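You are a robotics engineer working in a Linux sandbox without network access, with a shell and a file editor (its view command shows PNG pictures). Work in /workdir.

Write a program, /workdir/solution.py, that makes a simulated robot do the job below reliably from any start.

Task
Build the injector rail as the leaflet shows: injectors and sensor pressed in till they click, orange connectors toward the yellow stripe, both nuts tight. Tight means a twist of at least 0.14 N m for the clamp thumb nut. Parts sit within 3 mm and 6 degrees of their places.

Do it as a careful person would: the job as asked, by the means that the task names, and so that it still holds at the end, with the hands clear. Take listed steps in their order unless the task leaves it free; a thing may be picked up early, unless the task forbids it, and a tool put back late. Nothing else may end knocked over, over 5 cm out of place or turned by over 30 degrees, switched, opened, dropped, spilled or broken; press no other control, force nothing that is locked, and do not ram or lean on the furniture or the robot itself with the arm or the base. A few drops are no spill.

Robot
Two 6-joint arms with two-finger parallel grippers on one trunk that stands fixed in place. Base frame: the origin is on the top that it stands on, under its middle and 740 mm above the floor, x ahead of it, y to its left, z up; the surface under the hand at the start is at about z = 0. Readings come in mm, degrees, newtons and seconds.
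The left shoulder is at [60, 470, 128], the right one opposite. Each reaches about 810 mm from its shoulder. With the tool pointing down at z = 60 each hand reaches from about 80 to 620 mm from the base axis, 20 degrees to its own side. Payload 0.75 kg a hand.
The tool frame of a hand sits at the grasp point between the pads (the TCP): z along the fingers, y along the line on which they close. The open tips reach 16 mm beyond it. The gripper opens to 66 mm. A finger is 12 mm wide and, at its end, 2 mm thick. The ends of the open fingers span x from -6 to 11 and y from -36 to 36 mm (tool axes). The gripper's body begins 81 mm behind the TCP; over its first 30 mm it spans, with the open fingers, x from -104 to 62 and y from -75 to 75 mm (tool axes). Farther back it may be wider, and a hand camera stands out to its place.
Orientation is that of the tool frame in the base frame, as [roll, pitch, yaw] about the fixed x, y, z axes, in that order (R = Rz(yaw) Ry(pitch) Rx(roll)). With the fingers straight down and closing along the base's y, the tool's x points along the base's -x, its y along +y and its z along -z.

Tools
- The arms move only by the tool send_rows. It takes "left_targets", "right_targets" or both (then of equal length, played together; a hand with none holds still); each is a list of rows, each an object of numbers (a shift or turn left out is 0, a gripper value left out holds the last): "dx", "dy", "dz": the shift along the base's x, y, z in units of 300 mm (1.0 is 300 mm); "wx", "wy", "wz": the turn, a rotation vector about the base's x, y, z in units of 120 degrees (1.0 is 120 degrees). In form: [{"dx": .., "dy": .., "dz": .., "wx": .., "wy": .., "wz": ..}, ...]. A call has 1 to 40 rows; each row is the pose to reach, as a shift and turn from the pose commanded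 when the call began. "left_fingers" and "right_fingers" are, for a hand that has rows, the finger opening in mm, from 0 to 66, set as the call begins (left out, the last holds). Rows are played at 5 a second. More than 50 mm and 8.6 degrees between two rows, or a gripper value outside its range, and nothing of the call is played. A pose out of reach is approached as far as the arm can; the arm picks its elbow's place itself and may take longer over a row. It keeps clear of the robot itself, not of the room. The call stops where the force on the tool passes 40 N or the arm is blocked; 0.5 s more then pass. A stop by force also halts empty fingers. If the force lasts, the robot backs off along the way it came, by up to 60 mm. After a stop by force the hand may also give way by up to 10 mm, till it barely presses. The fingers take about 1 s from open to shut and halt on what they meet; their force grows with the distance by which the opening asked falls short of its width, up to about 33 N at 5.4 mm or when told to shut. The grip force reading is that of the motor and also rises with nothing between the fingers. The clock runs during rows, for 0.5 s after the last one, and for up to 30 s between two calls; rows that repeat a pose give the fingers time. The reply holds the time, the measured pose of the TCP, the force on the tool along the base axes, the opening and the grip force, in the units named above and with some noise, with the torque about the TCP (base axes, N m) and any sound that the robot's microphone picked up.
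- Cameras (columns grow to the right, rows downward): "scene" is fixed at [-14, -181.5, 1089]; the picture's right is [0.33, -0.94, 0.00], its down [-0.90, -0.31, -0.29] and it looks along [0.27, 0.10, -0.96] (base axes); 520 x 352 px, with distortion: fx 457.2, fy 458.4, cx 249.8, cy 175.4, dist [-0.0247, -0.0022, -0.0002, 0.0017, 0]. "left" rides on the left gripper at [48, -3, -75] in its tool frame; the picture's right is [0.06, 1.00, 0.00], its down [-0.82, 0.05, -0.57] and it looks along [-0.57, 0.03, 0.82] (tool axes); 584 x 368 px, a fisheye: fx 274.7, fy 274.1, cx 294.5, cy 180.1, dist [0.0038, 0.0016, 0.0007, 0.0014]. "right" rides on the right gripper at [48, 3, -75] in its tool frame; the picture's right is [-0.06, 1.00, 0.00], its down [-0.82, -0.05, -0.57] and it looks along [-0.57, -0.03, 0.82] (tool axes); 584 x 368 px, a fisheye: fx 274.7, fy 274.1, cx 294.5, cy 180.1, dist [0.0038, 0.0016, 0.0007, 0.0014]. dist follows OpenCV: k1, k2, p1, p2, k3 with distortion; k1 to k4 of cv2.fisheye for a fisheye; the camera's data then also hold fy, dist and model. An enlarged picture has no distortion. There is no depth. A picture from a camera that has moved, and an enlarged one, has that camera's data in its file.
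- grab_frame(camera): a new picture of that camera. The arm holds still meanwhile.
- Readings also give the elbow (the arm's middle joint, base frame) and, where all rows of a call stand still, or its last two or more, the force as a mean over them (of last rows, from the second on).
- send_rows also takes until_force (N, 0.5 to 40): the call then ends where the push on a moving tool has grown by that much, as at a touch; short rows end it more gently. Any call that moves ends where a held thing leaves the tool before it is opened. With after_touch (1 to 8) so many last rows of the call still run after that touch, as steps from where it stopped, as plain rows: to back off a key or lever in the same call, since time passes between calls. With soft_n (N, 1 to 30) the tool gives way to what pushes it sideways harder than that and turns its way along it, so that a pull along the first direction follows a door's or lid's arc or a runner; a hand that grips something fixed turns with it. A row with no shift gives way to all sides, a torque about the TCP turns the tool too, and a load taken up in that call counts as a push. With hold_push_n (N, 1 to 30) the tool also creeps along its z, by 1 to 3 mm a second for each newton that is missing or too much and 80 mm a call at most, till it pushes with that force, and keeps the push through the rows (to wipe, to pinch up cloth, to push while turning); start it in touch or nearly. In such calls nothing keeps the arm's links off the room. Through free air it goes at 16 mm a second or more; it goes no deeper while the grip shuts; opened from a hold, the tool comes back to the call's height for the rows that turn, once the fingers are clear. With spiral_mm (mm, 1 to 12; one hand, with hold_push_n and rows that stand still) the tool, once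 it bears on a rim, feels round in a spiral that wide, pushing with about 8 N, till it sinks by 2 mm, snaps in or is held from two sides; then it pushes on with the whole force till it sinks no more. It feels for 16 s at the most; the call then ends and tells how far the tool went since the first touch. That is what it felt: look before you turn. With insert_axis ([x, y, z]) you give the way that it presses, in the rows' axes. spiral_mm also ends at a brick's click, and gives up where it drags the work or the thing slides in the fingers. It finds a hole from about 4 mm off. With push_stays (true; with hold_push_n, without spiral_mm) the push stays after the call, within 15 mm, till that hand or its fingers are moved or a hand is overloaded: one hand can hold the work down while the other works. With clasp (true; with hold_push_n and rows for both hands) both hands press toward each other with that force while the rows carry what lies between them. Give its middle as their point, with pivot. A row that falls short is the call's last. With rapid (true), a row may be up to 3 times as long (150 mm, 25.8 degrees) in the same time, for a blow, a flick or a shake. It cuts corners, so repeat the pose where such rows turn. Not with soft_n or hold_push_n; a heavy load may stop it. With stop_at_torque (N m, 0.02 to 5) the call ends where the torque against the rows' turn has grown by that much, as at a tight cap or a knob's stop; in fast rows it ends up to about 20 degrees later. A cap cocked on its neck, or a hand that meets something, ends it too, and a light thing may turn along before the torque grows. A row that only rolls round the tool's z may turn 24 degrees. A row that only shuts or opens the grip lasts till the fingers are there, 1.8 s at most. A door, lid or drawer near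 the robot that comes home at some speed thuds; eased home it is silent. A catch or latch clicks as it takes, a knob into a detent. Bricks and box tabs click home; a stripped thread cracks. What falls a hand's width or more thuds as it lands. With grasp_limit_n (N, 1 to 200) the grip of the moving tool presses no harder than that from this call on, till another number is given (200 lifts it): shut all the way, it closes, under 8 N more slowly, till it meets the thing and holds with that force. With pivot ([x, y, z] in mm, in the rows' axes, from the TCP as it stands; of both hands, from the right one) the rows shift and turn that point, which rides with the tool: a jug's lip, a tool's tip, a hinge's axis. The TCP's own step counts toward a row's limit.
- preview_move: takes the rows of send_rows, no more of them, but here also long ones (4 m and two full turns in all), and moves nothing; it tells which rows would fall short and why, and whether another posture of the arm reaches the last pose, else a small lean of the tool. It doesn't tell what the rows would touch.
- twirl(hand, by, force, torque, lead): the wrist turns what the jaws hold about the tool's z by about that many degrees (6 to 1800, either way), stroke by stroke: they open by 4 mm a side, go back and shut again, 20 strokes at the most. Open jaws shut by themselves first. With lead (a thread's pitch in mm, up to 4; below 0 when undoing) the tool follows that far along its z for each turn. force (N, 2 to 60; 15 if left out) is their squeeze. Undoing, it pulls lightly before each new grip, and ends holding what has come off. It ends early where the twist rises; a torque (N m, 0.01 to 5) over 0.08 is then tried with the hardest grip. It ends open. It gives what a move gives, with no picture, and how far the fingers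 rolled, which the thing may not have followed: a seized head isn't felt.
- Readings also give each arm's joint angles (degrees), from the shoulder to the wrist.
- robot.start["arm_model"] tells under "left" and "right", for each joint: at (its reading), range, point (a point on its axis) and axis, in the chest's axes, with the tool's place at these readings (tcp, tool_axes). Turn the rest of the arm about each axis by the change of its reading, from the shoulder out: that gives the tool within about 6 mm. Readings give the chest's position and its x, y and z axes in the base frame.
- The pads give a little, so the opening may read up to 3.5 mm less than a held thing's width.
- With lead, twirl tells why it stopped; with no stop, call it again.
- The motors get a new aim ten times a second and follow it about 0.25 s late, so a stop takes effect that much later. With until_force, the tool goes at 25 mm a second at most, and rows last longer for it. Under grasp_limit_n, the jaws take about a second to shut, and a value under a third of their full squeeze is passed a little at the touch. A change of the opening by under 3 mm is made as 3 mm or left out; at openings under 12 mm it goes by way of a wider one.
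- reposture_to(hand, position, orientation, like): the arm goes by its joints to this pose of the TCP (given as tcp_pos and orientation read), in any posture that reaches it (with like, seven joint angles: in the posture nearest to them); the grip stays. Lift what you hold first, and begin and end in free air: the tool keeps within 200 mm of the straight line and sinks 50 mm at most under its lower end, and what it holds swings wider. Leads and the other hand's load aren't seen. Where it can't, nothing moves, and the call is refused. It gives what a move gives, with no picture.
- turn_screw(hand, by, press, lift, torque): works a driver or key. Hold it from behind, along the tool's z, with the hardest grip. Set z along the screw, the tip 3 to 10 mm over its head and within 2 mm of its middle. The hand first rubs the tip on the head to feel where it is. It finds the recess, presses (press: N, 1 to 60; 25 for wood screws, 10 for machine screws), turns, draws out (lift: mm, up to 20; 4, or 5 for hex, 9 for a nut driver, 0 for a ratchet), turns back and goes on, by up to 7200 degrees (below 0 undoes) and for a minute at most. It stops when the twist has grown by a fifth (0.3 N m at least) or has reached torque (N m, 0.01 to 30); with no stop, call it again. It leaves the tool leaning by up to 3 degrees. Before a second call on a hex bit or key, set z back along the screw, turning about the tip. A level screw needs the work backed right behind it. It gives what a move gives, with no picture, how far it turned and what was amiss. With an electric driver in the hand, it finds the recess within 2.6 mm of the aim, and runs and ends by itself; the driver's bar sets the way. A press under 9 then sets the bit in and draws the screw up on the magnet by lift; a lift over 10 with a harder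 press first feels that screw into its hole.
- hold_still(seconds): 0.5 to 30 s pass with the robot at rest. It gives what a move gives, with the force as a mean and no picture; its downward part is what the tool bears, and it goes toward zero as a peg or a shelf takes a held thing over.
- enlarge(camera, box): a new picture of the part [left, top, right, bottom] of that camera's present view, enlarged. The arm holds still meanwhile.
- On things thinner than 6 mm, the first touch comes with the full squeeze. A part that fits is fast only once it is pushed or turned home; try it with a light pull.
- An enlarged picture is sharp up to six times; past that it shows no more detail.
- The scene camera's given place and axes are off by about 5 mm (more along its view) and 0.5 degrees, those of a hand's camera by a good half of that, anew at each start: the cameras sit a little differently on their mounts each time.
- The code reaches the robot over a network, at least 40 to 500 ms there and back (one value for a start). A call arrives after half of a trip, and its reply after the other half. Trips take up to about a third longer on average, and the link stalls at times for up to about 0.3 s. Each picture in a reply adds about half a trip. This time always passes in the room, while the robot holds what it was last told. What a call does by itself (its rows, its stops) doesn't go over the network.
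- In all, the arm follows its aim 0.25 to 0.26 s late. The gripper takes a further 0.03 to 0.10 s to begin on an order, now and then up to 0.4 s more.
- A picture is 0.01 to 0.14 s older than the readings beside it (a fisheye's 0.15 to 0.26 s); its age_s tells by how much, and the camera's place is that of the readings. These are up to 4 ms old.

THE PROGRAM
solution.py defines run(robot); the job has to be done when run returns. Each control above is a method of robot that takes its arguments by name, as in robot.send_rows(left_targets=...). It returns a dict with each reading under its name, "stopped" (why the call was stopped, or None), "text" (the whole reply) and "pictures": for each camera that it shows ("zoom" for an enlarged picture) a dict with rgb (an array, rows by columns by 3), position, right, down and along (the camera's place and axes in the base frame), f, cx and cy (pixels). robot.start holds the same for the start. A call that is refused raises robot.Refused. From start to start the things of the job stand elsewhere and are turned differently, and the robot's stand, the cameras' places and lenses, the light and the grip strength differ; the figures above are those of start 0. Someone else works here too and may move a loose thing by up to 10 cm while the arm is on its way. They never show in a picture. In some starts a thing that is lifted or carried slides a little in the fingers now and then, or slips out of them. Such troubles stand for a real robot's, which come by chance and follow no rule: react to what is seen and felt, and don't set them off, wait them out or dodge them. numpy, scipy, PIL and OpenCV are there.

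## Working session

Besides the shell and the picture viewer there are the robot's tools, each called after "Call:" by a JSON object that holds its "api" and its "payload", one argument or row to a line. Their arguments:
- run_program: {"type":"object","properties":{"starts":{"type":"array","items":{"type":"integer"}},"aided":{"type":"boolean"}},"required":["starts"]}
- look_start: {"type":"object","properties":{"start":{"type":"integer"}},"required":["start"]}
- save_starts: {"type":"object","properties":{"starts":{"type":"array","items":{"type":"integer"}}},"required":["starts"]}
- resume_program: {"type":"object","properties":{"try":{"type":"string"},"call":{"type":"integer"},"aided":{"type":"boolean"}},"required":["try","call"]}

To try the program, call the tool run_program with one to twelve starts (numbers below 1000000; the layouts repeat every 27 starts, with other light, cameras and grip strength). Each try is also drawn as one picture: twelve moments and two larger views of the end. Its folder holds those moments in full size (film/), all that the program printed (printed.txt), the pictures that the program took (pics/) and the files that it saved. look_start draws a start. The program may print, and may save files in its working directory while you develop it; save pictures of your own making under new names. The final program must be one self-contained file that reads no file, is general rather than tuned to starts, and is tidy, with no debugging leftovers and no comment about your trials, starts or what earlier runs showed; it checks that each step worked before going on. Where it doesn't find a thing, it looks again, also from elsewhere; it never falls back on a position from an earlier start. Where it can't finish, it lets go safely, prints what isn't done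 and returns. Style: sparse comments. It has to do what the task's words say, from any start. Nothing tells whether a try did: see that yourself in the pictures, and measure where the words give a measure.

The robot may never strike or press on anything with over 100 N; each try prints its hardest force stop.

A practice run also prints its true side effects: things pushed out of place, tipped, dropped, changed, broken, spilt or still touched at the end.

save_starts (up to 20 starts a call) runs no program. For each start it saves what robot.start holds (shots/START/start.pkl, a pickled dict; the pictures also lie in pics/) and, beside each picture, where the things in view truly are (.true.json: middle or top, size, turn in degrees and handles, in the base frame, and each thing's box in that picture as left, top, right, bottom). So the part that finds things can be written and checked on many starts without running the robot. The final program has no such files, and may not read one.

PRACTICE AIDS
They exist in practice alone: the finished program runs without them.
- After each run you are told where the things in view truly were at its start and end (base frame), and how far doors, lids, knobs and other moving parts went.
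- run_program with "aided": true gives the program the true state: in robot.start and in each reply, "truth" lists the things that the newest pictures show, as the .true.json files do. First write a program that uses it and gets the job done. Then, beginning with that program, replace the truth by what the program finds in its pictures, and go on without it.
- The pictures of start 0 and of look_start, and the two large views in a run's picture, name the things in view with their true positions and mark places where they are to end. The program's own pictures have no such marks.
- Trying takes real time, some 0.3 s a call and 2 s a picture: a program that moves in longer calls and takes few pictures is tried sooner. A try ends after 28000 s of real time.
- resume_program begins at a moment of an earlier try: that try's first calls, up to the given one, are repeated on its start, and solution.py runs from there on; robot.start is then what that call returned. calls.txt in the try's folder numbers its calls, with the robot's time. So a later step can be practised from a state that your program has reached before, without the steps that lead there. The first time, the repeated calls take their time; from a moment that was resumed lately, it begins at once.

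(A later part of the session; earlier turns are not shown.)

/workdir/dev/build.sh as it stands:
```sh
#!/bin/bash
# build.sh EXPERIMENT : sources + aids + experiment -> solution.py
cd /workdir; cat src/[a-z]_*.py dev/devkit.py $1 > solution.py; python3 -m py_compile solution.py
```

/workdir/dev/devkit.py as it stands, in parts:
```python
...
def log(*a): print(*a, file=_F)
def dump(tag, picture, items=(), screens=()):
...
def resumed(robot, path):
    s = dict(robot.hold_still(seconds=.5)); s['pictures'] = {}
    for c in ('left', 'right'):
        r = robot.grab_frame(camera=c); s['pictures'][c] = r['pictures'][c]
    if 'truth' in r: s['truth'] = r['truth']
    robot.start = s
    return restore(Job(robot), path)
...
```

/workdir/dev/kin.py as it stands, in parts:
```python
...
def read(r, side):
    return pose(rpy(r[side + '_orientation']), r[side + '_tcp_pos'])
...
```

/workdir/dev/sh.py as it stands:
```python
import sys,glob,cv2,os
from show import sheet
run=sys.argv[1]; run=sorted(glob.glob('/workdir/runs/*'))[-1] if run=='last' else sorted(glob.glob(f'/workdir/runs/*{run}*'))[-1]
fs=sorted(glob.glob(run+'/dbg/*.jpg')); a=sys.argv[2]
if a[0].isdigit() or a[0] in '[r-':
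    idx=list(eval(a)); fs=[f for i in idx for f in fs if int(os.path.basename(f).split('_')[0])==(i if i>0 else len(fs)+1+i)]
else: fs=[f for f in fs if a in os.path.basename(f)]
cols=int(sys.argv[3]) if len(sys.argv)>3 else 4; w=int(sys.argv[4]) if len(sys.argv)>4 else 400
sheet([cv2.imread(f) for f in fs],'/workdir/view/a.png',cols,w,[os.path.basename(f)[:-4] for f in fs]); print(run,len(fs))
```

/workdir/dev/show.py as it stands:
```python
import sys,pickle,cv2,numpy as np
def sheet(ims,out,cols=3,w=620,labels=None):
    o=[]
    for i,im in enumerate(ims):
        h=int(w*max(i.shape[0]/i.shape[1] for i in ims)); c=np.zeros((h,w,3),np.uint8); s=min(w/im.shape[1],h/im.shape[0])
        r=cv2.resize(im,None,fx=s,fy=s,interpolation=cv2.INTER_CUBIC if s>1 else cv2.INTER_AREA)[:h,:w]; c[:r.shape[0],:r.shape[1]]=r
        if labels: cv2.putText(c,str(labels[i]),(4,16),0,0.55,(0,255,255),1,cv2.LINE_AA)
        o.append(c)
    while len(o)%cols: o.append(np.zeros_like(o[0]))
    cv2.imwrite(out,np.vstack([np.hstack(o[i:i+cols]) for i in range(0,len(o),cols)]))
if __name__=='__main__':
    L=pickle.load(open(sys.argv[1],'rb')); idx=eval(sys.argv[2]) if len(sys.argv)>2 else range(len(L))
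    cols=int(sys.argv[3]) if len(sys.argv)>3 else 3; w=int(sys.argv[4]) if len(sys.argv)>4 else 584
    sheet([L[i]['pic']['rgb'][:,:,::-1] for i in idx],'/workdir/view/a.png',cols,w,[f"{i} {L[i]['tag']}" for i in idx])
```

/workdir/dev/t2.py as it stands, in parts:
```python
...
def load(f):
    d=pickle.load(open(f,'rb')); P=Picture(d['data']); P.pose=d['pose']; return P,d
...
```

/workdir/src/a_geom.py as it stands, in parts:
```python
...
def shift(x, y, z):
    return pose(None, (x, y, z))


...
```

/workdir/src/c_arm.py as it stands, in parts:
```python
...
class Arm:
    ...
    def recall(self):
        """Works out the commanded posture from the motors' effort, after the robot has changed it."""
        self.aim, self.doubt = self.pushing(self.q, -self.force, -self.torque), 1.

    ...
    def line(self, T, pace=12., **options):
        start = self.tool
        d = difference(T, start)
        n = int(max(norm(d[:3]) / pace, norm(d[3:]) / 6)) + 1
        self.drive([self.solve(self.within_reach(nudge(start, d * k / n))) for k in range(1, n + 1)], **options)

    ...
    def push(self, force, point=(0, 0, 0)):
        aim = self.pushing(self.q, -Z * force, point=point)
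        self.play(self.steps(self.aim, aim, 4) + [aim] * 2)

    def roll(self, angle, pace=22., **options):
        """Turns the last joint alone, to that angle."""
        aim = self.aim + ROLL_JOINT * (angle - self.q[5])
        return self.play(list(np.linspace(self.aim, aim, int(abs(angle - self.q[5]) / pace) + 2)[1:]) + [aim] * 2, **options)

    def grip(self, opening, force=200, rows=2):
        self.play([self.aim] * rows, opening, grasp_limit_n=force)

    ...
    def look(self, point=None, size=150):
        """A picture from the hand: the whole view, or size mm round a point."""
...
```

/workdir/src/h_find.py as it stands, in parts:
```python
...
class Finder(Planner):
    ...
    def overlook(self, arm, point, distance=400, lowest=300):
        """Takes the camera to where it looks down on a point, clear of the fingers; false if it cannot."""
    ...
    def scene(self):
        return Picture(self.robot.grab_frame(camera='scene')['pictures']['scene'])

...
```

```bash
cd /workdir; sed -n 270,300p runs/057_start6/calls.txt | tr '\n' ';'; cat > dev/x12.py <<'EOF'
def run(robot):
    J = resumed(robot, '/workdir/runs/057_start6/step04.pkl')
    arm = J.arms[1]; arm.recall()
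    def see(tag):
        r = robot.grab_frame(camera='right')
        log(tag, r['time_s'], [(t['centre'], t['yaw'], t.get('tilt')) for t in r['truth'] if t['name'] in ('injector seal', 'injector rail body') and abs(t['centre'][0] - 250) < 60])
        dump(tag, arm.look(np.array([250, -241, 35.]), 90))
    see('begin')
    for k in range(6):
        robot.hold_still(seconds=3); see('still')
    arm.grip(0, 200, 5); see('gripped')
    for k in range(3):
        robot.hold_still(seconds=3); see('still')
    q = arm.q[5]; log(arm.q)
    for k in range(1, 7):
        arm.roll(q + (-28.5 if q > 0 else 28.5) * k, 12); see('rolled')
    for f in (8, 14, 20, 25, 29, 33):
        arm.push(f); see('push %d' % f)
EOF
bash dev/build.sh dev/x12.py
```

```text
270 490.6 s send_rows;271 492.2 s send_rows;272 492.4 s enlarge;273 495.0 s send_rows;274 497.6 s send_rows;275 499.3 s send_rows;276 500.9 s send_rows;277 502.8 s send_rows;278 503.1 s grab_frame;279 505.0 s send_rows;280 512.2 s send_rows;281 512.5 s enlarge;282 513.0 s enlarge;283 515.9 s send_rows;284 517.5 s send_rows;285 519.0 s send_rows;286 520.6 s send_rows;287 522.7 s send_rows;288 526.8 s send_rows;289 527.1 s enlarge;290 527.5 s enlarge;291 528.0 s grab_frame;292 529.7 s send_rows;293 531.0 s send_rows;294 532.4 s send_rows;295 533.7 s send_rows;296 535.0 s send_rows;297 537.0 s send_rows;298 539.4 s send_rows;299 541.3 s send_rows;300 541.5 s enlarge;
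```

Call:
{"api": "resume_program", "payload": {
  "try": "057_start6",
  "call": 286,
  "aided": true
}}

```text
start 6: the program crashed; ended at 523 s after 4 calls; force stops 0; side effects: none; picture: runs/058_start6/film.png
truly, at the start (base frame, mm): injector rail body middle [254.0, -209.0, 45.0], turned 77.0 degrees; injector seal middle [272.0, 6.0, 6.0], turned 51.0 degrees; injector seal middle [126.0, -66.0, 6.0], turned -98.0 degrees; injector seal middle [400.0, -14.0, 6.0], turned 156.0 degrees; injector seal middle [140.0, -3.0, 6.0], turned -114.0 degrees; clamp bar middle [103.0, -242.0, 4.0], turned 72.0 degrees; gas injector middle [47.0, 237.0, 10.0], turned -163.0 degrees; gas injector middle [240.0, 74.0, 10.0], turned -8.0 degrees; gas injector middle [173.0, 220.0, 10.0], turned 173.0 degrees; gas injector middle [416.0, 226.0, 10.0], turned 10.0 degrees; clamp thumb nut middle [380.0, -104.0, 8.0], turned 106.0 degrees; clamp thumb nut middle [398.0, -201.0, 8.0], turned -53.0 degrees; pressure sensor middle [241.0, -545.0, 11.0], turned -6.0 degrees; injector block middle [315.0, 150.0, 16.0], turned -90.0 degrees; leaflet middle [587.0, -70.0, 133.0], turned -96.0 degrees; sensor block middle [360.0, -460.0, 10.0], turned -90.0 degrees
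truly, at the end (base frame, mm): injector rail body middle [254.0, -209.0, 45.0], turned 77.0 degrees; injector seal middle [247.0, -241.0, 35.0], turned -19.0 degrees; injector seal middle [256.0, -202.0, 35.0], turned -47.0 degrees; injector seal middle [265.0, -163.0, 35.0], turned 156.0 degrees; clamp bar middle [103.0, -242.0, 4.0], turned 72.0 degrees; gas injector middle [47.0, 237.0, 10.0], turned -163.0 degrees; gas injector middle [231.0, -279.0, 55.0], turned -94.0 degrees; gas injector middle [173.0, 220.0, 10.0], turned 173.0 degrees; gas injector middle [416.0, 226.0, 10.0], turned 10.0 degrees; clamp thumb nut middle [380.0, -104.0, 8.0], turned 106.0 degrees; clamp thumb nut middle [398.0, -201.0, 8.0], turned -53.0 degrees; pressure sensor middle [241.0, -545.0, 11.0], turned -6.0 degrees; sensor block middle [360.0, -460.0, 10.0], turned -90.0 degrees; leaflet middle [587.0, -70.0, 133.0], turned -96.0 degrees; injector block middle [315.0, 150.0, 16.0], turned -90.0 degrees
Traceback (most recent call last):
  File "solution.py", line 1976, in run
    see('begin')
    ~~~^^^^^^^^^
  File "solution.py", line 1974, in see
    log(tag, r['time_s'], [(t['centre'], t['yaw'], t.get('tilt')) for t in r['truth'] if t['name'] in ('injector seal', 'injector rail body') and abs(t['centre'][0] - 250) < 60])
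             ~^^^^^^^^^^
KeyError: 'time_s'
```

```bash
cd /workdir; grep "^SEAL" runs/057_start6/out.txt; sed -i "s/r\['time_s'\]/arm.reply['time_s']/; s/robot.hold_still(seconds=3)/arm.note(robot.hold_still(seconds=3))/" dev/x12.py; bash dev/build.sh dev/x12.py
```

```text
SEAL [-0.25  0.73  1.66 -5.94 -7.26 -0.01] ([238.0, -280.0, 37.0], 153.0, 16)
SEAL [-0.26  0.04 -1.06  1.02  0.54  0.  ] ([247.0, -241.0, 35.0], -19.0, 0)
SEAL [-0.36  0.07 -1.2   0.19 -0.66  0.  ] ([256.0, -202.0, 35.0], -47.0, 0)
SEAL [-0.33  0.14 -1.2   0.5   0.99  0.  ] ([265.0, -163.0, 35.0], 156.0, 0)
```

Call:
{"api": "resume_program", "payload": {
  "try": "057_start6",
  "call": 286,
  "aided": true
}}

```text
start 6: the program ran to its end; ended at 593 s after 71 calls; force stops 0; side effects: ir injector1 is still touched; picture: runs/059_start6/film.png
truly, at the start (base frame, mm): injector rail body middle [254.0, -209.0, 45.0], turned 77.0 degrees; injector seal middle [272.0, 6.0, 6.0], turned 51.0 degrees; injector seal middle [126.0, -66.0, 6.0], turned -98.0 degrees; injector seal middle [400.0, -14.0, 6.0], turned 156.0 degrees; injector seal middle [140.0, -3.0, 6.0], turned -114.0 degrees; clamp bar middle [103.0, -242.0, 4.0], turned 72.0 degrees; gas injector middle [47.0, 237.0, 10.0], turned -163.0 degrees; gas injector middle [240.0, 74.0, 10.0], turned -8.0 degrees; gas injector middle [173.0, 220.0, 10.0], turned 173.0 degrees; gas injector middle [416.0, 226.0, 10.0], turned 10.0 degrees; clamp thumb nut middle [380.0, -104.0, 8.0], turned 106.0 degrees; clamp thumb nut middle [398.0, -201.0, 8.0], turned -53.0 degrees; pressure sensor middle [241.0, -545.0, 11.0], turned -6.0 degrees; injector block middle [315.0, 150.0, 16.0], turned -90.0 degrees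; leaflet middle [587.0, -70.0, 133.0], turned -96.0 degrees; sensor block middle [360.0, -460.0, 10.0], turned -90.0 degrees
truly, at the end (base frame, mm): injector rail body middle [254.0, -209.0, 45.0], turned 77.0 degrees; injector seal middle [247.0, -241.0, 35.0], turned -29.0 degrees; injector seal middle [256.0, -202.0, 35.0], turned -47.0 degrees; injector seal middle [265.0, -163.0, 35.0], turned 156.0 degrees; clamp bar middle [103.0, -242.0, 4.0], turned 72.0 degrees; gas injector middle [47.0, 237.0, 10.0], turned -163.0 degrees; gas injector middle [244.0, -281.0, 54.0], turned 78.0 degrees; gas injector middle [173.0, 220.0, 10.0], turned 173.0 degrees; gas injector middle [416.0, 226.0, 10.0], turned 10.0 degrees; clamp thumb nut middle [380.0, -104.0, 8.0], turned 106.0 degrees; clamp thumb nut middle [398.0, -201.0, 8.0], turned -53.0 degrees; pressure sensor middle [241.0, -545.0, 11.0], turned -6.0 degrees; sensor block middle [360.0, -460.0, 10.0], turned -90.0 degrees; leaflet middle [587.0, -70.0, 133.0], turned -96.0 degrees; injector block middle [315.0, 150.0, 16.0], turned -90.0 degrees
```

```bash
cd /workdir; cat runs/059_start6/out.txt | cut -c1-220
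```

```text
begin 521.8 [([254.0, -209.0, 45.0], 77.0, 0), ([247.0, -241.0, 35.0], -19.0, 0), ([256.0, -202.0, 35.0], -47.0, 0), ([265.0, -163.0, 35.0], 156.0, 0)]
still 527.0 [([254.0, -209.0, 45.0], 77.0, 0), ([247.0, -241.0, 35.0], -19.0, 0), ([256.0, -202.0, 35.0], -47.0, 0), ([265.0, -163.0, 35.0], 156.0, 0)]
still 531.4 [([254.0, -209.0, 45.0], 77.0, 0), ([247.0, -241.0, 35.0], -19.0, 0), ([256.0, -202.0, 35.0], -47.0, 0), ([265.0, -163.0, 35.0], 156.0, 0)]
still 535.8 [([254.0, -209.0, 45.0], 77.0, 0), ([247.0, -241.0, 35.0], -19.0, 0), ([256.0, -202.0, 35.0], -47.0, 0), ([265.0, -163.0, 35.0], 156.0, 0)]
still 540.3 [([254.0, -209.0, 45.0], 77.0, 0), ([247.0, -241.0, 35.0], -19.0, 0), ([256.0, -202.0, 35.0], -47.0, 0), ([265.0, -163.0, 35.0], 156.0, 0)]
still 544.7 [([254.0, -209.0, 45.0], 77.0, 0), ([247.0, -241.0, 35.0], -19.0, 0), ([256.0, -202.0, 35.0], -47.0, 0), ([265.0, -163.0, 35.0], 156.0, 0)]
still 549.2 [([254.0, -209.0, 45.0], 77.0, 0), ([247.0, -241.0, 35.0], -19.0, 0), ([256.0, -202.0, 35.0], -47.0, 0), ([265.0, -163.0, 35.0], 156.0, 0)]
gripped 552.1 [([254.0, -209.0, 45.0], 77.0, 0), ([247.0, -241.0, 35.0], -19.0, 0), ([256.0, -202.0, 35.0], -47.0, 0), ([265.0, -163.0, 35.0], 156.0, 0)]
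still 556.5 [([254.0, -209.0, 45.0], 77.0, 0), ([247.0, -241.0, 35.0], -19.0, 0), ([256.0, -202.0, 35.0], -47.0, 0), ([265.0, -163.0, 35.0], 156.0, 0)]
still 561.0 [([254.0, -209.0, 45.0], 77.0, 0), ([247.0, -241.0, 35.0], -19.0, 0), ([256.0, -202.0, 35.0], -47.0, 0), ([265.0, -163.0, 35.0], 156.0, 0)]
still 565.4 [([254.0, -209.0, 45.0], 77.0, 0), ([247.0, -241.0, 35.0], -19.0, 0), ([256.0, -202.0, 35.0], -47.0, 0), ([265.0, -163.0, 35.0], 156.0, 0)]
[ 45.38 -12.34 129.8    2.3   63.53  48.35]
rolled 567.9 [([254.0, -209.0, 45.0], 77.0, 0), ([247.0, -241.0, 35.0], -19.0, 0), ([256.0, -202.0, 35.0], -47.0, 0), ([265.0, -163.0, 35.0], 156.0, 0)]
rolled 570.3 [([254.0, -209.0, 45.0], 77.0, 0), ([247.0, -241.0, 35.0], -19.0, 0), ([256.0, -202.0, 35.0], -47.0, 0), ([265.0, -163.0, 35.0], 156.0, 0)]
rolled 572.8 [([254.0, -209.0, 45.0], 77.0, 0), ([247.0, -241.0, 35.0], -19.0, 0), ([256.0, -202.0, 35.0], -47.0, 0), ([265.0, -163.0, 35.0], 156.0, 0)]
rolled 575.2 [([254.0, -209.0, 45.0], 77.0, 0), ([245.0, -236.0, 34.0], -36.0, 1), ([256.0, -202.0, 35.0], -47.0, 0), ([265.0, -163.0, 35.0], 156.0, 0)]
rolled 577.7 [([254.0, -209.0, 45.0], 77.0, 0), ([247.0, -241.0, 35.0], -29.0, 0), ([256.0, -202.0, 35.0], -47.0, 0), ([265.0, -163.0, 35.0], 156.0, 0)]
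rolled 580.2 [([254.0, -209.0, 45.0], 77.0, 0), ([247.0, -241.0, 35.0], -29.0, 0), ([256.0, -202.0, 35.0], -47.0, 0), ([265.0, -163.0, 35.0], 156.0, 0)]
push 8 582.2 [([254.0, -209.0, 45.0], 77.0, 0), ([247.0, -241.0, 35.0], -29.0, 0), ([256.0, -202.0, 35.0], -47.0, 0), ([265.0, -163.0, 35.0], 156.0, 0)]
push 14 584.3 [([254.0, -209.0, 45.0], 77.0, 0), ([247.0, -241.0, 35.0], -29.0, 0), ([256.0, -202.0, 35.0], -47.0, 0), ([265.0, -163.0, 35.0], 156.0, 0)]
push 20 586.4 [([254.0, -209.0, 45.0], 77.0, 0), ([247.0, -241.0, 35.0], -29.0, 0), ([256.0, -202.0, 35.0], -47.0, 0), ([265.0, -163.0, 35.0], 156.0, 0)]
push 25 588.4 [([254.0, -209.0, 45.0], 77.0, 0), ([247.0, -241.0, 35.0], -29.0, 0), ([256.0, -202.0, 35.0], -47.0, 0), ([265.0, -163.0, 35.0], 156.0, 0)]
push 29 590.5 [([254.0, -209.0, 45.0], 77.0, 0), ([247.0, -241.0, 35.0], -29.0, 0), ([256.0, -202.0, 35.0], -47.0, 0), ([265.0, -163.0, 35.0], 156.0, 0)]
push 33 592.5 [([254.0, -209.0, 45.0], 77.0, 0), ([247.0, -241.0, 35.0], -29.0, 0), ([256.0, -202.0, 35.0], -47.0, 0), ([265.0, -163.0, 35.0], 156.0, 0)]
```

```bash
cd /workdir/dev; python3 sh.py 059_start6 "[8,11,12,13,14,15,16,17,18,23]" 5 330
```

```text
/workdir/runs/059_start6 10
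```

View /workdir/view/a.png

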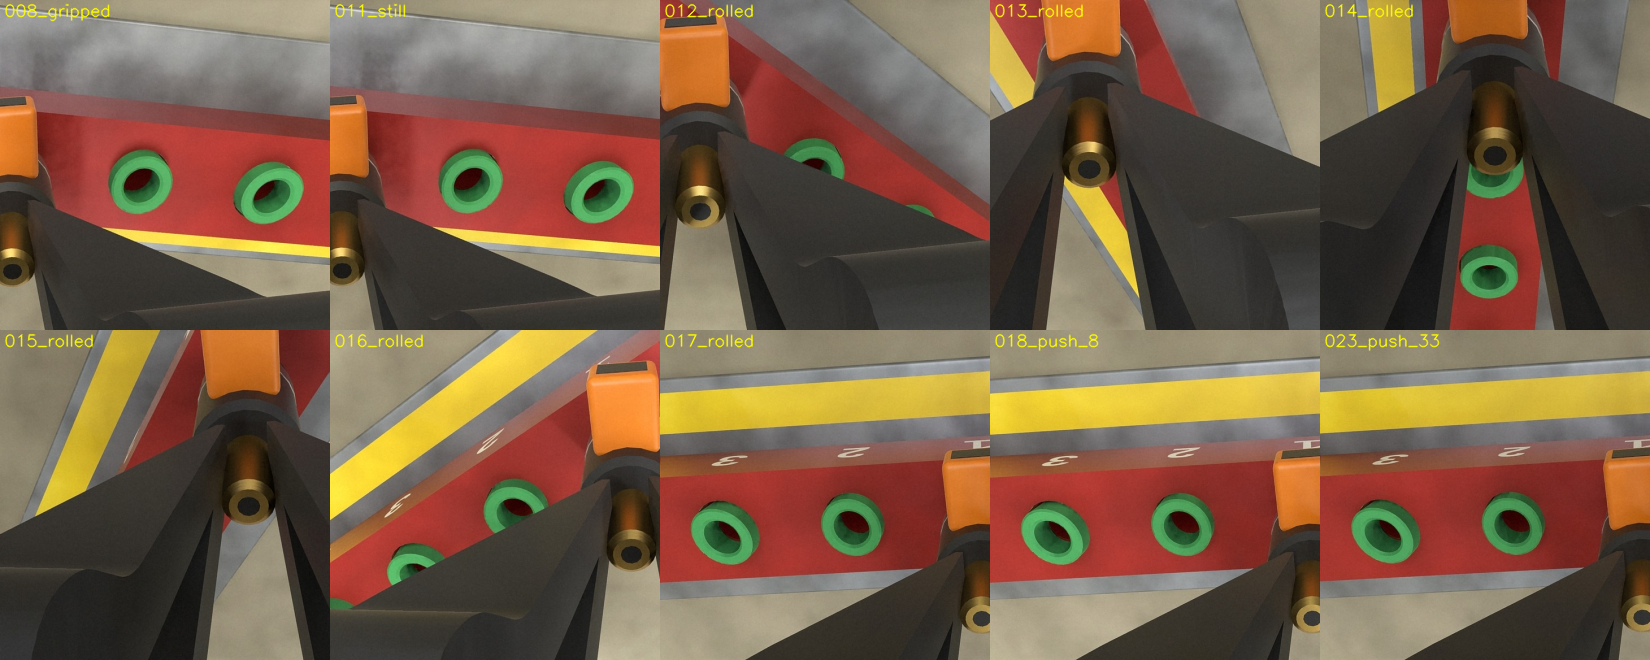

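```bash
cd /workdir; cat > dev/t26.py <<'EOF'
import glob,re,json,numpy as np,pickle
rows=[]
for r in sorted(glob.glob('/workdir/runs/05[2-7]*')):
    try: L=open(r+'/out.txt').read().split('\n')
    except: continue
    s=int(r.split('start')[1].split('_')[0])%27
    rail=None
    for f in glob.glob(f'/workdir/shots/{s}/pics/*.true.json'):
        d=json.load(open(f)); d=d if isinstance(d,list) else d.get('things',d)
        for t in d:
            if isinstance(t,dict) and t.get('name')=='injector rail body': rail=t
    if not rail: continue
    a=np.radians(rail['yaw']); out=[]
    for l in L:
        m=re.match(r'SEAL \[.*\] \(\[(.*)\], (\S+), (\S+)\)',l)
        if m:
            p=np.array(eval('['+m.group(1)+']'))-rail['centre']; x=p[0]*np.cos(a)+p[1]*np.sin(a)+12.5
            rel=(float(m.group(2))-rail['yaw']+180)%360-180
            out.append('x%d:%d%s'%(round(x/20)*20,rel,'' if m.group(3)=='0' else '(T%s)'%m.group(3))); rows.append((rel,int(m.group(3)) if m.group(3)!='None' else -1,round(x/20)*20))
        if 'seal is not where' in l: out.append('LOST')
    print(r[-11:],' '.join(out[:9]))
print(sorted((round(r),t,x) for r,t,x in set(rows) if t>2))
print(sorted(round(r) for r,t,x in set(rows) if t<=2))
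EOF
python3 dev/t26.py; python3 -c "
import json,glob
d=json.load(open(glob.glob('/workdir/shots/6/pics/*scene.true.json')[0]))
for t in (d if isinstance(d,list) else d['things']): print(t)
" | cut -c1-260 | grep -i "seal\|injector'" | head
```

```text
/052_start1 x-60:-39 x-20:-121 x20:75 x60:104
052_start10 x-60:106 x-20:149 x20:170 x60:11 LOST
052_start11 x-60:-148 x-20:-66 x20:26 x60:118
052_start12 x-60:6 x-20:-172 x20:-152 x60:69(T15) x60:8 x60:68(T42) x60:73 LOST
052_start13 x-60:-20 x-20:-28 x20:-131(T14) x60:163 x20:-67
052_start16 x-60:129 x-20:-14 x20:64 x60:44
/052_start2 x-60:30 x-20:170 x20:90 x60:-68
052_start26 x-60:65 x-20:114 x20:162 x60:-10
/052_start3 x-60:135 x-20:-55 x20:18 x60:-6(T25) x60:-67
/052_start4 x-60:-143 x-20:71 x20:-173(T17) x60:-116 x20:-174 x20:-174
/052_start8 x-60:113 x-20:-28 x20:-112 x60:-109
/052_start9 x-60:-14 x-20:175 x20:10 x60:-113
053_start12 
054_start12 
055_start13 
/056_start0 
056_start20 
/056_start5 
/056_start7 
057_start12 x-60:3 x-20:103(T19) x20:27 x60:171 x20:28(T25) x20:92
057_start14 x-60:-94 x-20:-7(T14) x20:-9 x-20:-67 x60:170
057_start16 x-60:62 x-20:70 x20:-11 x60:63
057_start18 x-60:-171 x-20:27 x20:-24 x60:132(T16) x60:148
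057_start21 x-60:170 x-20:123 x20:157 x60:38
057_start23 x-60:145 x-20:-171 x20:142 x60:93(T16) x60:93(T16) x60:93(T16) x60:93(T16) x60:93(T16) x60:93(T16)
057_start25 x-60:18 x-20:64 x20:-128 x60:-113 LOST x20:104
057_start26 x-60:20 x-20:157 x20:113 x60:-87
/057_start4 x-60:140 x-20:-109 x20:-112 x60:102
/057_start5 x-60:173 x-20:-37(T17) x20:121 x60:-52 x-20:-39
/057_start6 x-60:76(T16) x-20:-96 x20:-124 x60:79 LOST
/057_start7 x-60:-74 x-20:-45 x20:-74 x60:34
[(-173, 17, 20), (-131, 14, 20), (-37, 17, -20), (-7, 14, -20), (-6, 25, 60), (28, 25, 20), (68, 42, 60), (69, 15, 60), (76, 16, -60), (93, 16, 60), (103, 19, -20), (132, 16, 60)]
[-174, -172, -171, -171, -152, -148, -143, -128, -124, -121, -116, -113, -112, -109, -109, -96, -94, -87, -74, -74, -68, -67, -67, -67, -66, -55, -52, -45, -39, -39, -28, -24, -20, -14, -14, -11, -10, -9, 3, 6, 8, 10, 11, 18, 18, 20, 26, 27, 27, 30, 34, 38, 44, 62, 63, 64, 64, 65, 70, 71, 73, 75, 79, 90, 92, 102, 104, 104, 106, 113, 113, 114, 118, 121, 123, 129, 135, 140, 142, 145, 148, 149, 157, 157, 162, 163, 170, 170, 170, 170, 171, 173, 175]
{'name': 'injector seal', 'centre': [272.0, 6.0, 6.0], 'size': [18.0, 18.0, 11.0], 'yaw': 51.0, 'tilt': 0, 'foot_top_z': [0.0, 11.0], 'box': [279, 148, 285, 155]}
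{'name': 'injector seal', 'centre': [126.0, -66.0, 6.0], 'size': [18.0, 18.0, 11.0], 'yaw': -98.0, 'tilt': 0, 'foot_top_z': [0.0, 11.0], 'box': [253, 187, 260, 195]}
{'name': 'injector seal', 'centre': [400.0, -14.0, 6.0], 'size': [18.0, 18.0, 11.0], 'yaw': 156.0, 'tilt': 0, 'foot_top_z': [0.0, 11.0], 'box': [317, 133, 324, 140]}
{'name': 'injector seal', 'centre': [140.0, -3.0, 6.0], 'size': [18.0, 18.0, 11.0], 'yaw': -114.0, 'tilt': 0, 'foot_top_z': [0.0, 11.0], 'box': [242, 171, 249, 179]}
{'name': 'gas injector', 'centre': [47.0, 237.0, 10.0], 'size': [22.0, 36.0, 78.0], 'yaw': -163.0, 'tilt': 90, 'foot_top_z': [-4.0, 23.0], 'box': [160, 134, 167, 145]}
{'name': 'gas injector', 'centre': [240.0, 74.0, 10.0], 'size': [22.0, 36.0, 78.0], 'yaw': -8.0, 'tilt': 90, 'foot_top_z': [-4.0, 23.0], 'box': [248, 134, 266, 152]}
{'name': 'gas injector', 'centre': [173.0, 220.0, 10.0], 'size': [22.0, 36.0, 78.0], 'yaw': 173.0, 'tilt': 90, 'foot_top_z': [-4.0, 23.0], 'box': [202, 116, 219, 133]}
{'name': 'gas injector', 'centre': [416.0, 226.0, 10.0], 'size': [22.0, 36.0, 78.0], 'yaw': 10.0, 'tilt': 90, 'foot_top_z': [-4.0, 23.0], 'box': [261, 88, 281, 101]}
```

```bash
cd /workdir; cat > dev/x12.py <<'EOF'
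def run(robot):
    J = resumed(robot, '/workdir/runs/057_start6/step04.pkl')
    arm = J.arms[1]; arm.recall()
    def see(tag):
        r = robot.grab_frame(camera='right')
        log(tag, '%.0f' % arm.q[5], arm.force, arm.torque, [(t['centre'], t['yaw'], t.get('tilt'), t['size']) for t in r['truth'] if t['name'] in ('injector seal', 'gas injector') and abs(t['centre'][0] - 240) < 14 and t['centre'][1] < -200])
    see('begin'); q = arm.q[5]
    for a in range(70, 171, 12):
        arm.roll(q - a, 12); see('open')
    arm.roll(q, 12)
    arm.grip(0, 200, 5); see('gripped')
    for a in list(range(70, 171, 5)) + list(range(165, 60, -10)) + [-60, -70, -80, -90, -100, -110]:
        arm.roll(q - a, 12); see('rolled')
    arm.grip(24, rows=3); arm.line(shift(0, 0, 60) @ arm.tool)
    J.overlook(arm, np.array([240, -270, 30.]), 200, 150); see('end')
    dump('end', arm.look(np.array([242, -260, 35.]), 110))
EOF
bash dev/build.sh dev/x12.py
```

```text
(no output)
```

Call:
{"api": "resume_program", "payload": {
  "try": "057_start6",
  "call": 286,
  "aided": true
}}

```text
start 6: the program ran to its end; ended at 623 s after 107 calls; force stops 0; side effects: none; picture: runs/060_start6/film.png
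truly, at the start (base frame, mm): injector rail body middle [254.0, -209.0, 45.0], turned 77.0 degrees; injector seal middle [272.0, 6.0, 6.0], turned 51.0 degrees; injector seal middle [126.0, -66.0, 6.0], turned -98.0 degrees; injector seal middle [400.0, -14.0, 6.0], turned 156.0 degrees; injector seal middle [140.0, -3.0, 6.0], turned -114.0 degrees; clamp bar middle [103.0, -242.0, 4.0], turned 72.0 degrees; gas injector middle [47.0, 237.0, 10.0], turned -163.0 degrees; gas injector middle [240.0, 74.0, 10.0], turned -8.0 degrees; gas injector middle [173.0, 220.0, 10.0], turned 173.0 degrees; gas injector middle [416.0, 226.0, 10.0], turned 10.0 degrees; clamp thumb nut middle [380.0, -104.0, 8.0], turned 106.0 degrees; clamp thumb nut middle [398.0, -201.0, 8.0], turned -53.0 degrees; pressure sensor middle [241.0, -545.0, 11.0], turned -6.0 degrees; injector block middle [315.0, 150.0, 16.0], turned -90.0 degrees; leaflet middle [587.0, -70.0, 133.0], turned -96.0 degrees; sensor block middle [360.0, -460.0, 10.0], turned -90.0 degrees
truly, at the end (base frame, mm): injector rail body middle [254.0, -209.0, 45.0], turned 77.0 degrees; injector seal middle [247.0, -241.0, 35.0], turned -19.0 degrees; injector seal middle [256.0, -202.0, 35.0], turned -47.0 degrees; injector seal middle [265.0, -163.0, 35.0], turned 156.0 degrees; clamp bar middle [103.0, -242.0, 4.0], turned 72.0 degrees; gas injector middle [47.0, 237.0, 10.0], turned -163.0 degrees; gas injector middle [241.0, -273.0, 55.0], turned 156.0 degrees; gas injector middle [173.0, 220.0, 10.0], turned 173.0 degrees; gas injector middle [416.0, 226.0, 10.0], turned 10.0 degrees; clamp thumb nut middle [380.0, -104.0, 8.0], turned 106.0 degrees; clamp thumb nut middle [398.0, -201.0, 8.0], turned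 -53.0 degrees; pressure sensor middle [241.0, -545.0, 11.0], turned -6.0 degrees; sensor block middle [360.0, -460.0, 10.0], turned -90.0 degrees; leaflet middle [587.0, -70.0, 133.0], turned -96.0 degrees; injector block middle [315.0, 150.0, 16.0], turned -90.0 degrees
```

```bash
cd /workdir; cat runs/060_start6/out.txt | cut -c1-220 | sed 's/\.0,/,/g; s/\.0\]/]/g'
```

```text
begin 48 [ 1.   1.7 -1.3] [ 0.01 -0.1   0.01] [([247, -241, 35], -19, 0, [18, 18, 11]), ([231, -279, 55], -94, 0, [22, 36, 78])]
open -22 [ 1.4  0.4 -1. ] [ 0.03 -0.03 -0.01] [([247, -241, 35], -19, 0, [18, 18, 11]), ([238, -280, 35], 153, 0, [18, 18, 11]), ([231, -279, 55], -94, 0, [22, 36, 78])]
open -34 [-1.9 -0.1 -0.2] [-0.05  0.02 -0.02] [([247, -241, 35], -19, 0, [18, 18, 11]), ([231, -279, 55], -94, 0, [22, 36, 78])]
open -46 [1.4 0.8 0.2] [ 0.05 -0.03 -0.05] [([247, -241, 35], -19, 0, [18, 18, 11]), ([238, -280, 35], 153, 0, [18, 18, 11]), ([231, -279, 55], -94, 0, [22, 36, 78])]
open -58 [-2.3 -1.7 -1.3] [ 0.12 -0.11 -0.05] [([247, -241, 35], -19, 0, [18, 18, 11]), ([238, -280, 35], 153, 0, [18, 18, 11]), ([231, -279, 55], -94, 0, [22, 36, 78])]
open -70 [0.6 0.4 1.2] [-0.06  0.06 -0.03] [([247, -241, 35], -19, 0, [18, 18, 11]), ([238, -280, 35], 153, 0, [18, 18, 11]), ([231, -279, 55], -94, 0, [22, 36, 78])]
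open -81 [-0.5 -1.7  1.1] [-0.07  0.09 -0.05] [([247, -241, 35], -19, 0, [18, 18, 11]), ([238, -280, 35], 153, 0, [18, 18, 11]), ([231, -279, 55], -94, 0, [22, 36, 78])]
open -94 [0.5 0.5 0.1] [-0.06  0.06  0.01] [([247, -241, 35], -19, 0, [18, 18, 11]), ([238, -280, 35], 153, 0, [18, 18, 11]), ([231, -279, 55], -94, 0, [22, 36, 78])]
open -106 [ 0.5 -0.3  0.6] [-0.02  0.09 -0.04] [([247, -241, 35], -19, 0, [18, 18, 11]), ([238, -280, 35], 153, 0, [18, 18, 11]), ([231, -279, 55], -94, 0, [22, 36, 78])]
open -118 [-0.9  0.8  0.8] [-0.02  0.09 -0.03] [([247, -241, 35], -19, 0, [18, 18, 11]), ([238, -280, 35], 153, 0, [18, 18, 11]), ([231, -279, 55], -94, 0, [22, 36, 78])]
gripped 48 [2.1 1.1 0.3] [-0.11  0.05  0.02] [([247, -241, 35], -19, 0, [18, 18, 11]), ([231, -279, 55], -94, 1, [22, 36, 78])]
rolled -22 [0.9 1.6 3.2] [-0.23  0.16 -0.02] [([247, -241, 35], -19, 0, [18, 18, 11]), ([235, -286, 55], -24, 0, [22, 36, 78])]
rolled -27 [0.2 1.3 3.7] [-0.15  0.09  0.01] [([247, -241, 35], -19, 0, [18, 18, 11]), ([236, -286, 54], -19, 0, [22, 36, 78])]
rolled -31 [-2.  -2.5 -1. ] [ 0.17 -0.23 -0.08] [([247, -241, 35], -19, 0, [18, 18, 11]), ([236, -286, 55], -14, 0, [22, 36, 78])]
rolled -37 [0.7 0.3 0.8] [-0.14  0.13 -0.02] [([247, -241, 35], -19, 0, [18, 18, 11]), ([237, -286, 55], -8, 0, [22, 36, 78])]
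rolled -41 [0.  0.7 2.9] [-0.13  0.14 -0.02] [([247, -241, 35], -19, 0, [18, 18, 11]), ([237, -286, 55], -4, 0, [22, 36, 78])]
rolled -47 [1.4 1.4 3.1] [-0.17  0.11 -0.01] [([247, -241, 35], -19, 0, [18, 18, 11]), ([238, -286, 54], 2, 0, [22, 36, 78])]
rolled -51 [0.8 1.6 2.4] [-0.15  0.15 -0.02] [([247, -241, 35], -19, 0, [18, 18, 11]), ([239, -286, 54], 6, 0, [22, 36, 78])]
rolled -56 [0.6 1.2 2.1] [-0.14  0.11  0.03] [([247, -241, 35], -19, 0, [18, 18, 11]), ([240, -286, 54], 11, 0, [22, 36, 78])]
rolled -62 [-2.3 -2.  -0.2] [ 0.16 -0.16 -0.02] [([247, -241, 35], -19, 0, [18, 18, 11]), ([240, -286, 55], 17, 0, [22, 36, 78])]
rolled -67 [0.7 0.8 2.5] [-0.16  0.1  -0.01] [([247, -241, 35], -19, 0, [18, 18, 11]), ([241, -286, 54], 21, 0, [22, 36, 78])]
rolled -72 [-0.5  1.6  2.3] [-0.12  0.07 -0.04] [([247, -241, 35], -19, 0, [18, 18, 11]), ([241, -286, 54], 26, 0, [22, 36, 78])]
rolled -77 [0.1 1.3 2.4] [-0.1   0.1  -0.01] [([247, -241, 35], -19, 0, [18, 18, 11]), ([242, -285, 54], 31, 0, [22, 36, 78])]
rolled -82 [-0.2  0.8  3. ] [-0.1   0.05 -0.01] [([247, -241, 35], -19, 0, [18, 18, 11]), ([242, -285, 54], 36, 0, [22, 36, 78])]
rolled -87 [-1.1 -1.4 -0.2] [ 0.13 -0.18 -0.05] [([247, -241, 35], -19, 0, [18, 18, 11]), ([243, -285, 55], 41, 0, [22, 36, 78])]
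rolled -92 [-2.8 -0.8  0.5] [ 0.09 -0.14 -0.01] [([247, -241, 35], -19, 0, [18, 18, 11]), ([243, -284, 55], 47, 0, [22, 36, 78])]
rolled -96 [-3.3 -2.4  0.5] [ 0.12 -0.16  0.  ] [([247, -241, 35], -19, 0, [18, 18, 11]), ([244, -284, 55], 51, 0, [22, 36, 78])]
rolled -102 [-0.5  0.5  1.6] [-0.15  0.11  0.02] [([247, -241, 35], -19, 0, [18, 18, 11]), ([244, -283, 54], 56, 0, [22, 36, 78])]
rolled -107 [-3.2 -1.4  0.3] [ 0.1  -0.17  0.01] [([247, -241, 35], -19, 0, [18, 18, 11]), ([245, -283, 54], 61, 0, [22, 36, 78])]
rolled -112 [0.8 1.  1.3] [-0.16  0.1   0.02] [([247, -241, 35], -19, 0, [18, 18, 11]), ([245, -282, 54], 66, 0, [22, 36, 78])]
rolled -116 [-0.9 -2.1  0.6] [ 0.13 -0.16  0.01] [([247, -241, 35], -19, 0, [18, 18, 11]), ([245, -282, 54], 71, 0, [22, 36, 78])]
rolled -122 [-0.1  0.3  2.3] [-0.16  0.08  0.02] [([247, -241, 35], -19, 0, [18, 18, 11]), ([245, -281, 54], 76, 0, [22, 36, 78])]
rolled -117 [-0.3 -0.7  0.7] [ 0.01 -0.06  0.05] [([247, -241, 35], -19, 0, [18, 18, 11]), ([245, -281, 54], 72, 1, [22, 36, 78])]
rolled -107 [1.2 0.5 1.8] [-0.02 -0.06  0.04] [([247, -241, 35], -19, 0, [18, 18, 11]), ([244, -283, 54], 61, 1, [22, 36, 78])]
rolled -97 [0.1 1.7 1.9] [-0.2   0.08  0.05] [([247, -241, 35], -19, 0, [18, 18, 11]), ([243, -284, 54], 51, 1, [22, 36, 78])]
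rolled -86 [0.2 0.2 2.3] [-0.1   0.17 -0.02] [([247, -241, 35], -19, 0, [18, 18, 11]), ([243, -285, 54], 40, 0, [22, 36, 78])]
rolled -77 [0.4 0.7 1.8] [-0.09  0.06  0.02] [([247, -241, 35], -19, 0, [18, 18, 11]), ([242, -285, 54], 32, 0, [22, 36, 78])]
rolled -67 [0.8 0.3 1.2] [-0.11  0.    0.1 ] [([247, -241, 35], -19, 0, [18, 18, 11]), ([241, -286, 54], 21, 0, [22, 36, 78])]
rolled -57 [ 0.4 -0.5  0.3] [ 0.09 -0.16  0.05] [([247, -241, 35], -19, 0, [18, 18, 11]), ([239, -286, 55], 11, 0, [22, 36, 78])]
rolled -47 [1.4 0.4 0.3] [-0.13  0.14  0.07] [([247, -241, 35], -19, 0, [18, 18, 11]), ([238, -286, 55], 1, 0, [22, 36, 78])]
rolled -36 [0.6 0.2 0.3] [ 0.08 -0.11  0.07] [([247, -241, 35], -19, 0, [18, 18, 11]), ([237, -286, 55], -9, 0, [22, 36, 78])]
rolled -27 [0.5 0.4 0.6] [ 0.01 -0.08  0.07] [([247, -241, 35], -19, 0, [18, 18, 11]), ([236, -286, 55], -19, 0, [22, 36, 78])]
rolled -17 [-0.5  0.3  0.3] [ 0.08 -0.16  0.05] [([247, -241, 35], -19, 0, [18, 18, 11]), ([234, -285, 55], -29, 0, [22, 36, 78])]
rolled 108 [ 1.8 -0.6  0.5] [-0.1   0.01  0.04] [([247, -241, 35], -19, 0, [18, 18, 11]), ([235, -273, 55], -154, 0, [22, 36, 78])]
rolled 118 [ 0.  -0.1  0.6] [-0.16  0.09  0.04] [([247, -241, 35], -19, 0, [18, 18, 11]), ([236, -272, 55], -164, 0, [22, 36, 78])]
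rolled 128 [ 0.7 -0.3  1.2] [-0.03 -0.03  0.01] [([247, -241, 35], -19, 0, [18, 18, 11]), ([237, -272, 55], -174, 0, [22, 36, 78])]
rolled 139 [-0.9 -0.9  0.7] [ 0.14 -0.17  0.05] [([247, -241, 35], -19, 0, [18, 18, 11]), ([239, -272, 55], 176, 0, [22, 36, 78])]
rolled 148 [ 0.2 -0.1  1.5] [-0.11  0.04  0.05] [([247, -241, 35], -19, 0, [18, 18, 11]), ([240, -272, 55], 166, 0, [22, 36, 78])]
rolled 158 [-1.  -0.7  0.4] [ 0.08 -0.18  0.01] [([247, -241, 35], -19, 0, [18, 18, 11]), ([241, -273, 55], 156, 0, [22, 36, 78])]
end 133 [-1.9 -0.8 -1.7] [ 0.08 -0.17 -0.06] [([247, -241, 35], -19, 0, [18, 18, 11]), ([241, -273, 55], 156, 0, [22, 36, 78])]
```

```bash
cd /workdir; cat > dev/x12.py <<'EOF'
def run(robot):
    J = resumed(robot, '/workdir/runs/057_start6/step04.pkl')
    arm = J.arms[1]; arm.recall()
    def see(tag):
        r = robot.grab_frame(camera='right')
        log(tag, '%.0f' % arm.q[5], arm.force, arm.heard, [(t['centre'], t['yaw'], t.get('tilt')) for t in r['truth'] if t['name'] in ('injector seal',)])
    see('begin'); q = arm.q[5]
    arm.grip(0, 200, 5); see('gripped')
    for k in range(14):
        arm.roll(q - 171, 12); see('there')
        arm.roll(q, 12); see('back')
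EOF
bash dev/build.sh dev/x12.py
```

```text
(no output)
```

Call:
{"api": "resume_program", "payload": {
  "try": "057_start6",
  "call": 286,
  "aided": true
}}

```text
start 6: the program ran to its end; ended at 651 s after 62 calls; force stops 0; side effects: ir injector1 is still touched; picture: runs/061_start6/film.png
truly, at the start (base frame, mm): injector rail body middle [254.0, -209.0, 45.0], turned 77.0 degrees; injector seal middle [272.0, 6.0, 6.0], turned 51.0 degrees; injector seal middle [126.0, -66.0, 6.0], turned -98.0 degrees; injector seal middle [400.0, -14.0, 6.0], turned 156.0 degrees; injector seal middle [140.0, -3.0, 6.0], turned -114.0 degrees; clamp bar middle [103.0, -242.0, 4.0], turned 72.0 degrees; gas injector middle [47.0, 237.0, 10.0], turned -163.0 degrees; gas injector middle [240.0, 74.0, 10.0], turned -8.0 degrees; gas injector middle [173.0, 220.0, 10.0], turned 173.0 degrees; gas injector middle [416.0, 226.0, 10.0], turned 10.0 degrees; clamp thumb nut middle [380.0, -104.0, 8.0], turned 106.0 degrees; clamp thumb nut middle [398.0, -201.0, 8.0], turned -53.0 degrees; pressure sensor middle [241.0, -545.0, 11.0], turned -6.0 degrees; injector block middle [315.0, 150.0, 16.0], turned -90.0 degrees; leaflet middle [587.0, -70.0, 133.0], turned -96.0 degrees; sensor block middle [360.0, -460.0, 10.0], turned -90.0 degrees
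truly, at the end (base frame, mm): injector rail body middle [254.0, -209.0, 45.0], turned 77.0 degrees; injector seal middle [246.0, -240.0, 35.0], turned -36.0 degrees; injector seal middle [256.0, -202.0, 35.0], turned -47.0 degrees; injector seal middle [265.0, -163.0, 35.0], turned 156.0 degrees; clamp bar middle [103.0, -242.0, 4.0], turned 72.0 degrees; gas injector middle [47.0, 237.0, 10.0], turned -163.0 degrees; gas injector middle [231.0, -279.0, 55.0], turned -93.0 degrees; gas injector middle [173.0, 220.0, 10.0], turned 173.0 degrees; gas injector middle [416.0, 226.0, 10.0], turned 10.0 degrees; clamp thumb nut middle [380.0, -104.0, 8.0], turned 106.0 degrees; clamp thumb nut middle [398.0, -201.0, 8.0], turned -53.0 degrees; pressure sensor middle [241.0, -545.0, 11.0], turned -6.0 degrees; sensor block middle [360.0, -460.0, 10.0], turned -90.0 degrees; leaflet middle [587.0, -70.0, 133.0], turned -96.0 degrees; injector block middle [315.0, 150.0, 16.0], turned -90.0 degrees
```

```bash
cd /workdir; cat runs/061_start6/out.txt | cut -c1-220 | sed 's/\.0,/,/g; s/\.0\]/]/g'
```

```text
begin 48 [ 1.   1.7 -1.3]  [([247, -241, 35], -19, 0), ([256, -202, 35], -47, 0), ([265, -163, 35], 156, 0)]
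gripped 48 [ 1.9  1.1 -0.5]  [([247, -241, 35], -19, 0), ([256, -202, 35], -47, 0), ([265, -163, 35], 156, 0)]
there -122 [ 0.  -0.1  0.2]  [([247, -241, 35], -19, 0), ([256, -202, 35], -47, 0), ([265, -163, 35], 156, 0)]
back 47 [-1.2 -0.3 -0.2]  [([247, -241, 35], -19, 0), ([256, -202, 35], -47, 0), ([265, -163, 35], 156, 0)]
there -122 [-0.3  0.6  0.5]  [([247, -241, 35], -19, 0), ([256, -202, 35], -47, 0), ([265, -163, 35], 156, 0)]
back 48 [1.8 0.7 0.7]  [([247, -241, 35], -19, 0), ([256, -202, 35], -47, 0), ([265, -163, 35], 156, 0)]
there -122 [-1.2 -3.1 -0.2]  [([247, -241, 35], -19, 0), ([256, -202, 35], -47, 0), ([265, -163, 35], 156, 0)]
back 47 [-1.3 -0.3  0.7]  [([247, -241, 35], -19, 0), ([256, -202, 35], -47, 0), ([265, -163, 35], 156, 0)]
there -122 [0.4 0.6 0.5]  [([247, -241, 35], -19, 0), ([256, -202, 35], -47, 0), ([265, -163, 35], 156, 0)]
back 48 [1.7 1.8 2.9]  [([247, -241, 35], -19, 0), ([256, -202, 35], -47, 0), ([265, -163, 35], 156, 0)]
there -122 [0.3 0.1 0.2]  [([247, -241, 35], -19, 0), ([256, -202, 35], -47, 0), ([265, -163, 35], 156, 0)]
back 48 [2.1 2.9 1.4]  [([247, -241, 35], -19, 0), ([256, -202, 35], -47, 0), ([265, -163, 35], 156, 0)]
there -122 [ 0.3 -0.5 -0.3]  [([247, -241, 35], -19, 0), ([256, -202, 35], -47, 0), ([265, -163, 35], 156, 0)]
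back 48 [1.8 1.4 0.5]  [([247, -241, 35], -19, 0), ([256, -202, 35], -47, 0), ([265, -163, 35], 156, 0)]
there -122 [ 0.2 -1.2  0.5]  [([247, -241, 35], -19, 0), ([256, -202, 35], -47, 0), ([265, -163, 35], 156, 0)]
back 48 [-0.5  0.3  0.5]  [([247, -241, 35], -19, 0), ([256, -202, 35], -47, 0), ([265, -163, 35], 156, 0)]
there -122 [-0.4 -0.4  0.9]  [([247, -241, 35], -19, 0), ([256, -202, 35], -47, 0), ([265, -163, 35], 156, 0)]
back 48 [0.3 0.8 0.7]  [([247, -241, 35], -19, 0), ([256, -202, 35], -47, 0), ([265, -163, 35], 156, 0)]
there -122 [-0.7 -0.6 -0.2]  [([247, -241, 35], -19, 0), ([256, -202, 35], -47, 0), ([265, -163, 35], 156, 0)]
back 48 [-0.1  0.3 -0.5]  [([247, -241, 35], -19, 0), ([256, -202, 35], -47, 0), ([265, -163, 35], 156, 0)]
there -122 [-1.3 -1.5 -0.2]  [([247, -241, 35], -19, 0), ([256, -202, 35], -47, 0), ([265, -163, 35], 156, 0)]
back 48 [1.9 1.  1.3]  [([247, -241, 35], -19, 0), ([256, -202, 35], -47, 0), ([265, -163, 35], 156, 0)]
there -123 [-0.5 -0.9  0. ]  [([247, -241, 35], -19, 0), ([256, -202, 35], -47, 0), ([265, -163, 35], 156, 0)]
back 48 [ 1.2  1.1 -0.1]  [([247, -241, 35], -19, 0), ([256, -202, 35], -47, 0), ([265, -163, 35], 156, 0)]
there -122 [-1.2 -1.8 -0.4]  [([247, -241, 35], -19, 0), ([256, -202, 35], -47, 0), ([265, -163, 35], 156, 0)]
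back 48 [0.6 0.5 0.2]  [([247, -241, 35], -19, 0), ([256, -202, 35], -47, 0), ([265, -163, 35], 156, 0)]
there -122 [-1.3 -0.4 -0.6]  [([246, -240, 35], -36, 0), ([256, -202, 35], -47, 0), ([265, -163, 35], 156, 0)]
back 47 [0.8 1.  1.2]  [([246, -240, 35], -36, 0), ([256, -202, 35], -47, 0), ([265, -163, 35], 156, 0)]
there -122 [-2.   0.5  0.3]  [([246, -240, 35], -36, 0), ([256, -202, 35], -47, 0), ([265, -163, 35], 156, 0)]
back 48 [-1.5 -1.4  0.5]  [([246, -240, 35], -36, 0), ([256, -202, 35], -47, 0), ([265, -163, 35], 156, 0)]
```

```bash
cd /workdir; ls runs | head -12; ls runs/001*/pics | head -30; ls runs/002*/pics | head -20; sed -n 1,12p runs/057_start23/calls.txt >/dev/null; grep -n "^SEAL\|t364\|t36[0-9]\|t37" runs/057_start23/out.txt | head; awk '$2>360 && $2<385' runs/057_start23/calls.txt | tr '\n' ';'
```

```text
002_start1
004_start4
005_start4
006_start4
007_start4
008_start15
008_start24
008_start4
009_start15
010_start15
011_start15
012_start15
000_left.json
000_left.png
000_right.json
000_right.png
000_scene.json
000_scene.png
96:SEAL [ 0.96  0.16 -1.36  0.12  0.23  0.  ] ([263.0, 100.0, 35.0], 4.0, 0)
126:SEAL [ 0.13 -0.01 -1.49 -0.16  0.53 -0.  ] ([232.0, 75.0, 35.0], 48.0, 0)
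155:SEAL [-0.41 -0.48 -1.15  0.32 -0.15 -0.  ] ([201.0, 50.0, 35.0], 1.0, 0)
180:  t362 lower 1.7  F [ 1.8 -3.8  1.3] open 14.1 3.9 
181:  t364 lower -0.0  F [-1.2  5.7  3.4] open 14.1 3.7 heard: thud, thud
182:  t364 down [ 0.65  0.87 -4.5   0.65  0.33 -0.15] F [-1.2  5.7  3.4] open 14.1 3.7 heard: thud, thud
185:SEAL [ -0.53   0.45   0.42 -14.74  -8.24   0.02] ([170.0, 25.0, 37.0], -48.0, 16)
196:SEAL [  0.21   0.74   0.24 -14.48  -7.55   0.01] ([170.0, 25.0, 37.0], -48.0, 16)
207:SEAL [ -0.     0.57   0.36 -14.66  -7.58   0.01] ([170.0, 25.0, 37.0], -48.0, 16)
218:SEAL [ -0.9    0.86   0.29 -14.73  -7.57  -0.  ] ([170.0, 25.0, 37.0], -48.0, 16)
220 362.4 s send_rows;221 364.4 s send_rows;222 366.0 s send_rows;223 367.5 s send_rows;224 369.3 s send_rows;225 369.4 s enlarge;226 369.8 s enlarge;227 370.6 s grab_frame;228 372.2 s send_rows;229 374.4 s send_rows;230 377.9 s send_rows;231 379.6 s send_rows;232 379.7 s enlarge;ls: cannot access 'runs/001*/pics': No such file or directory
```

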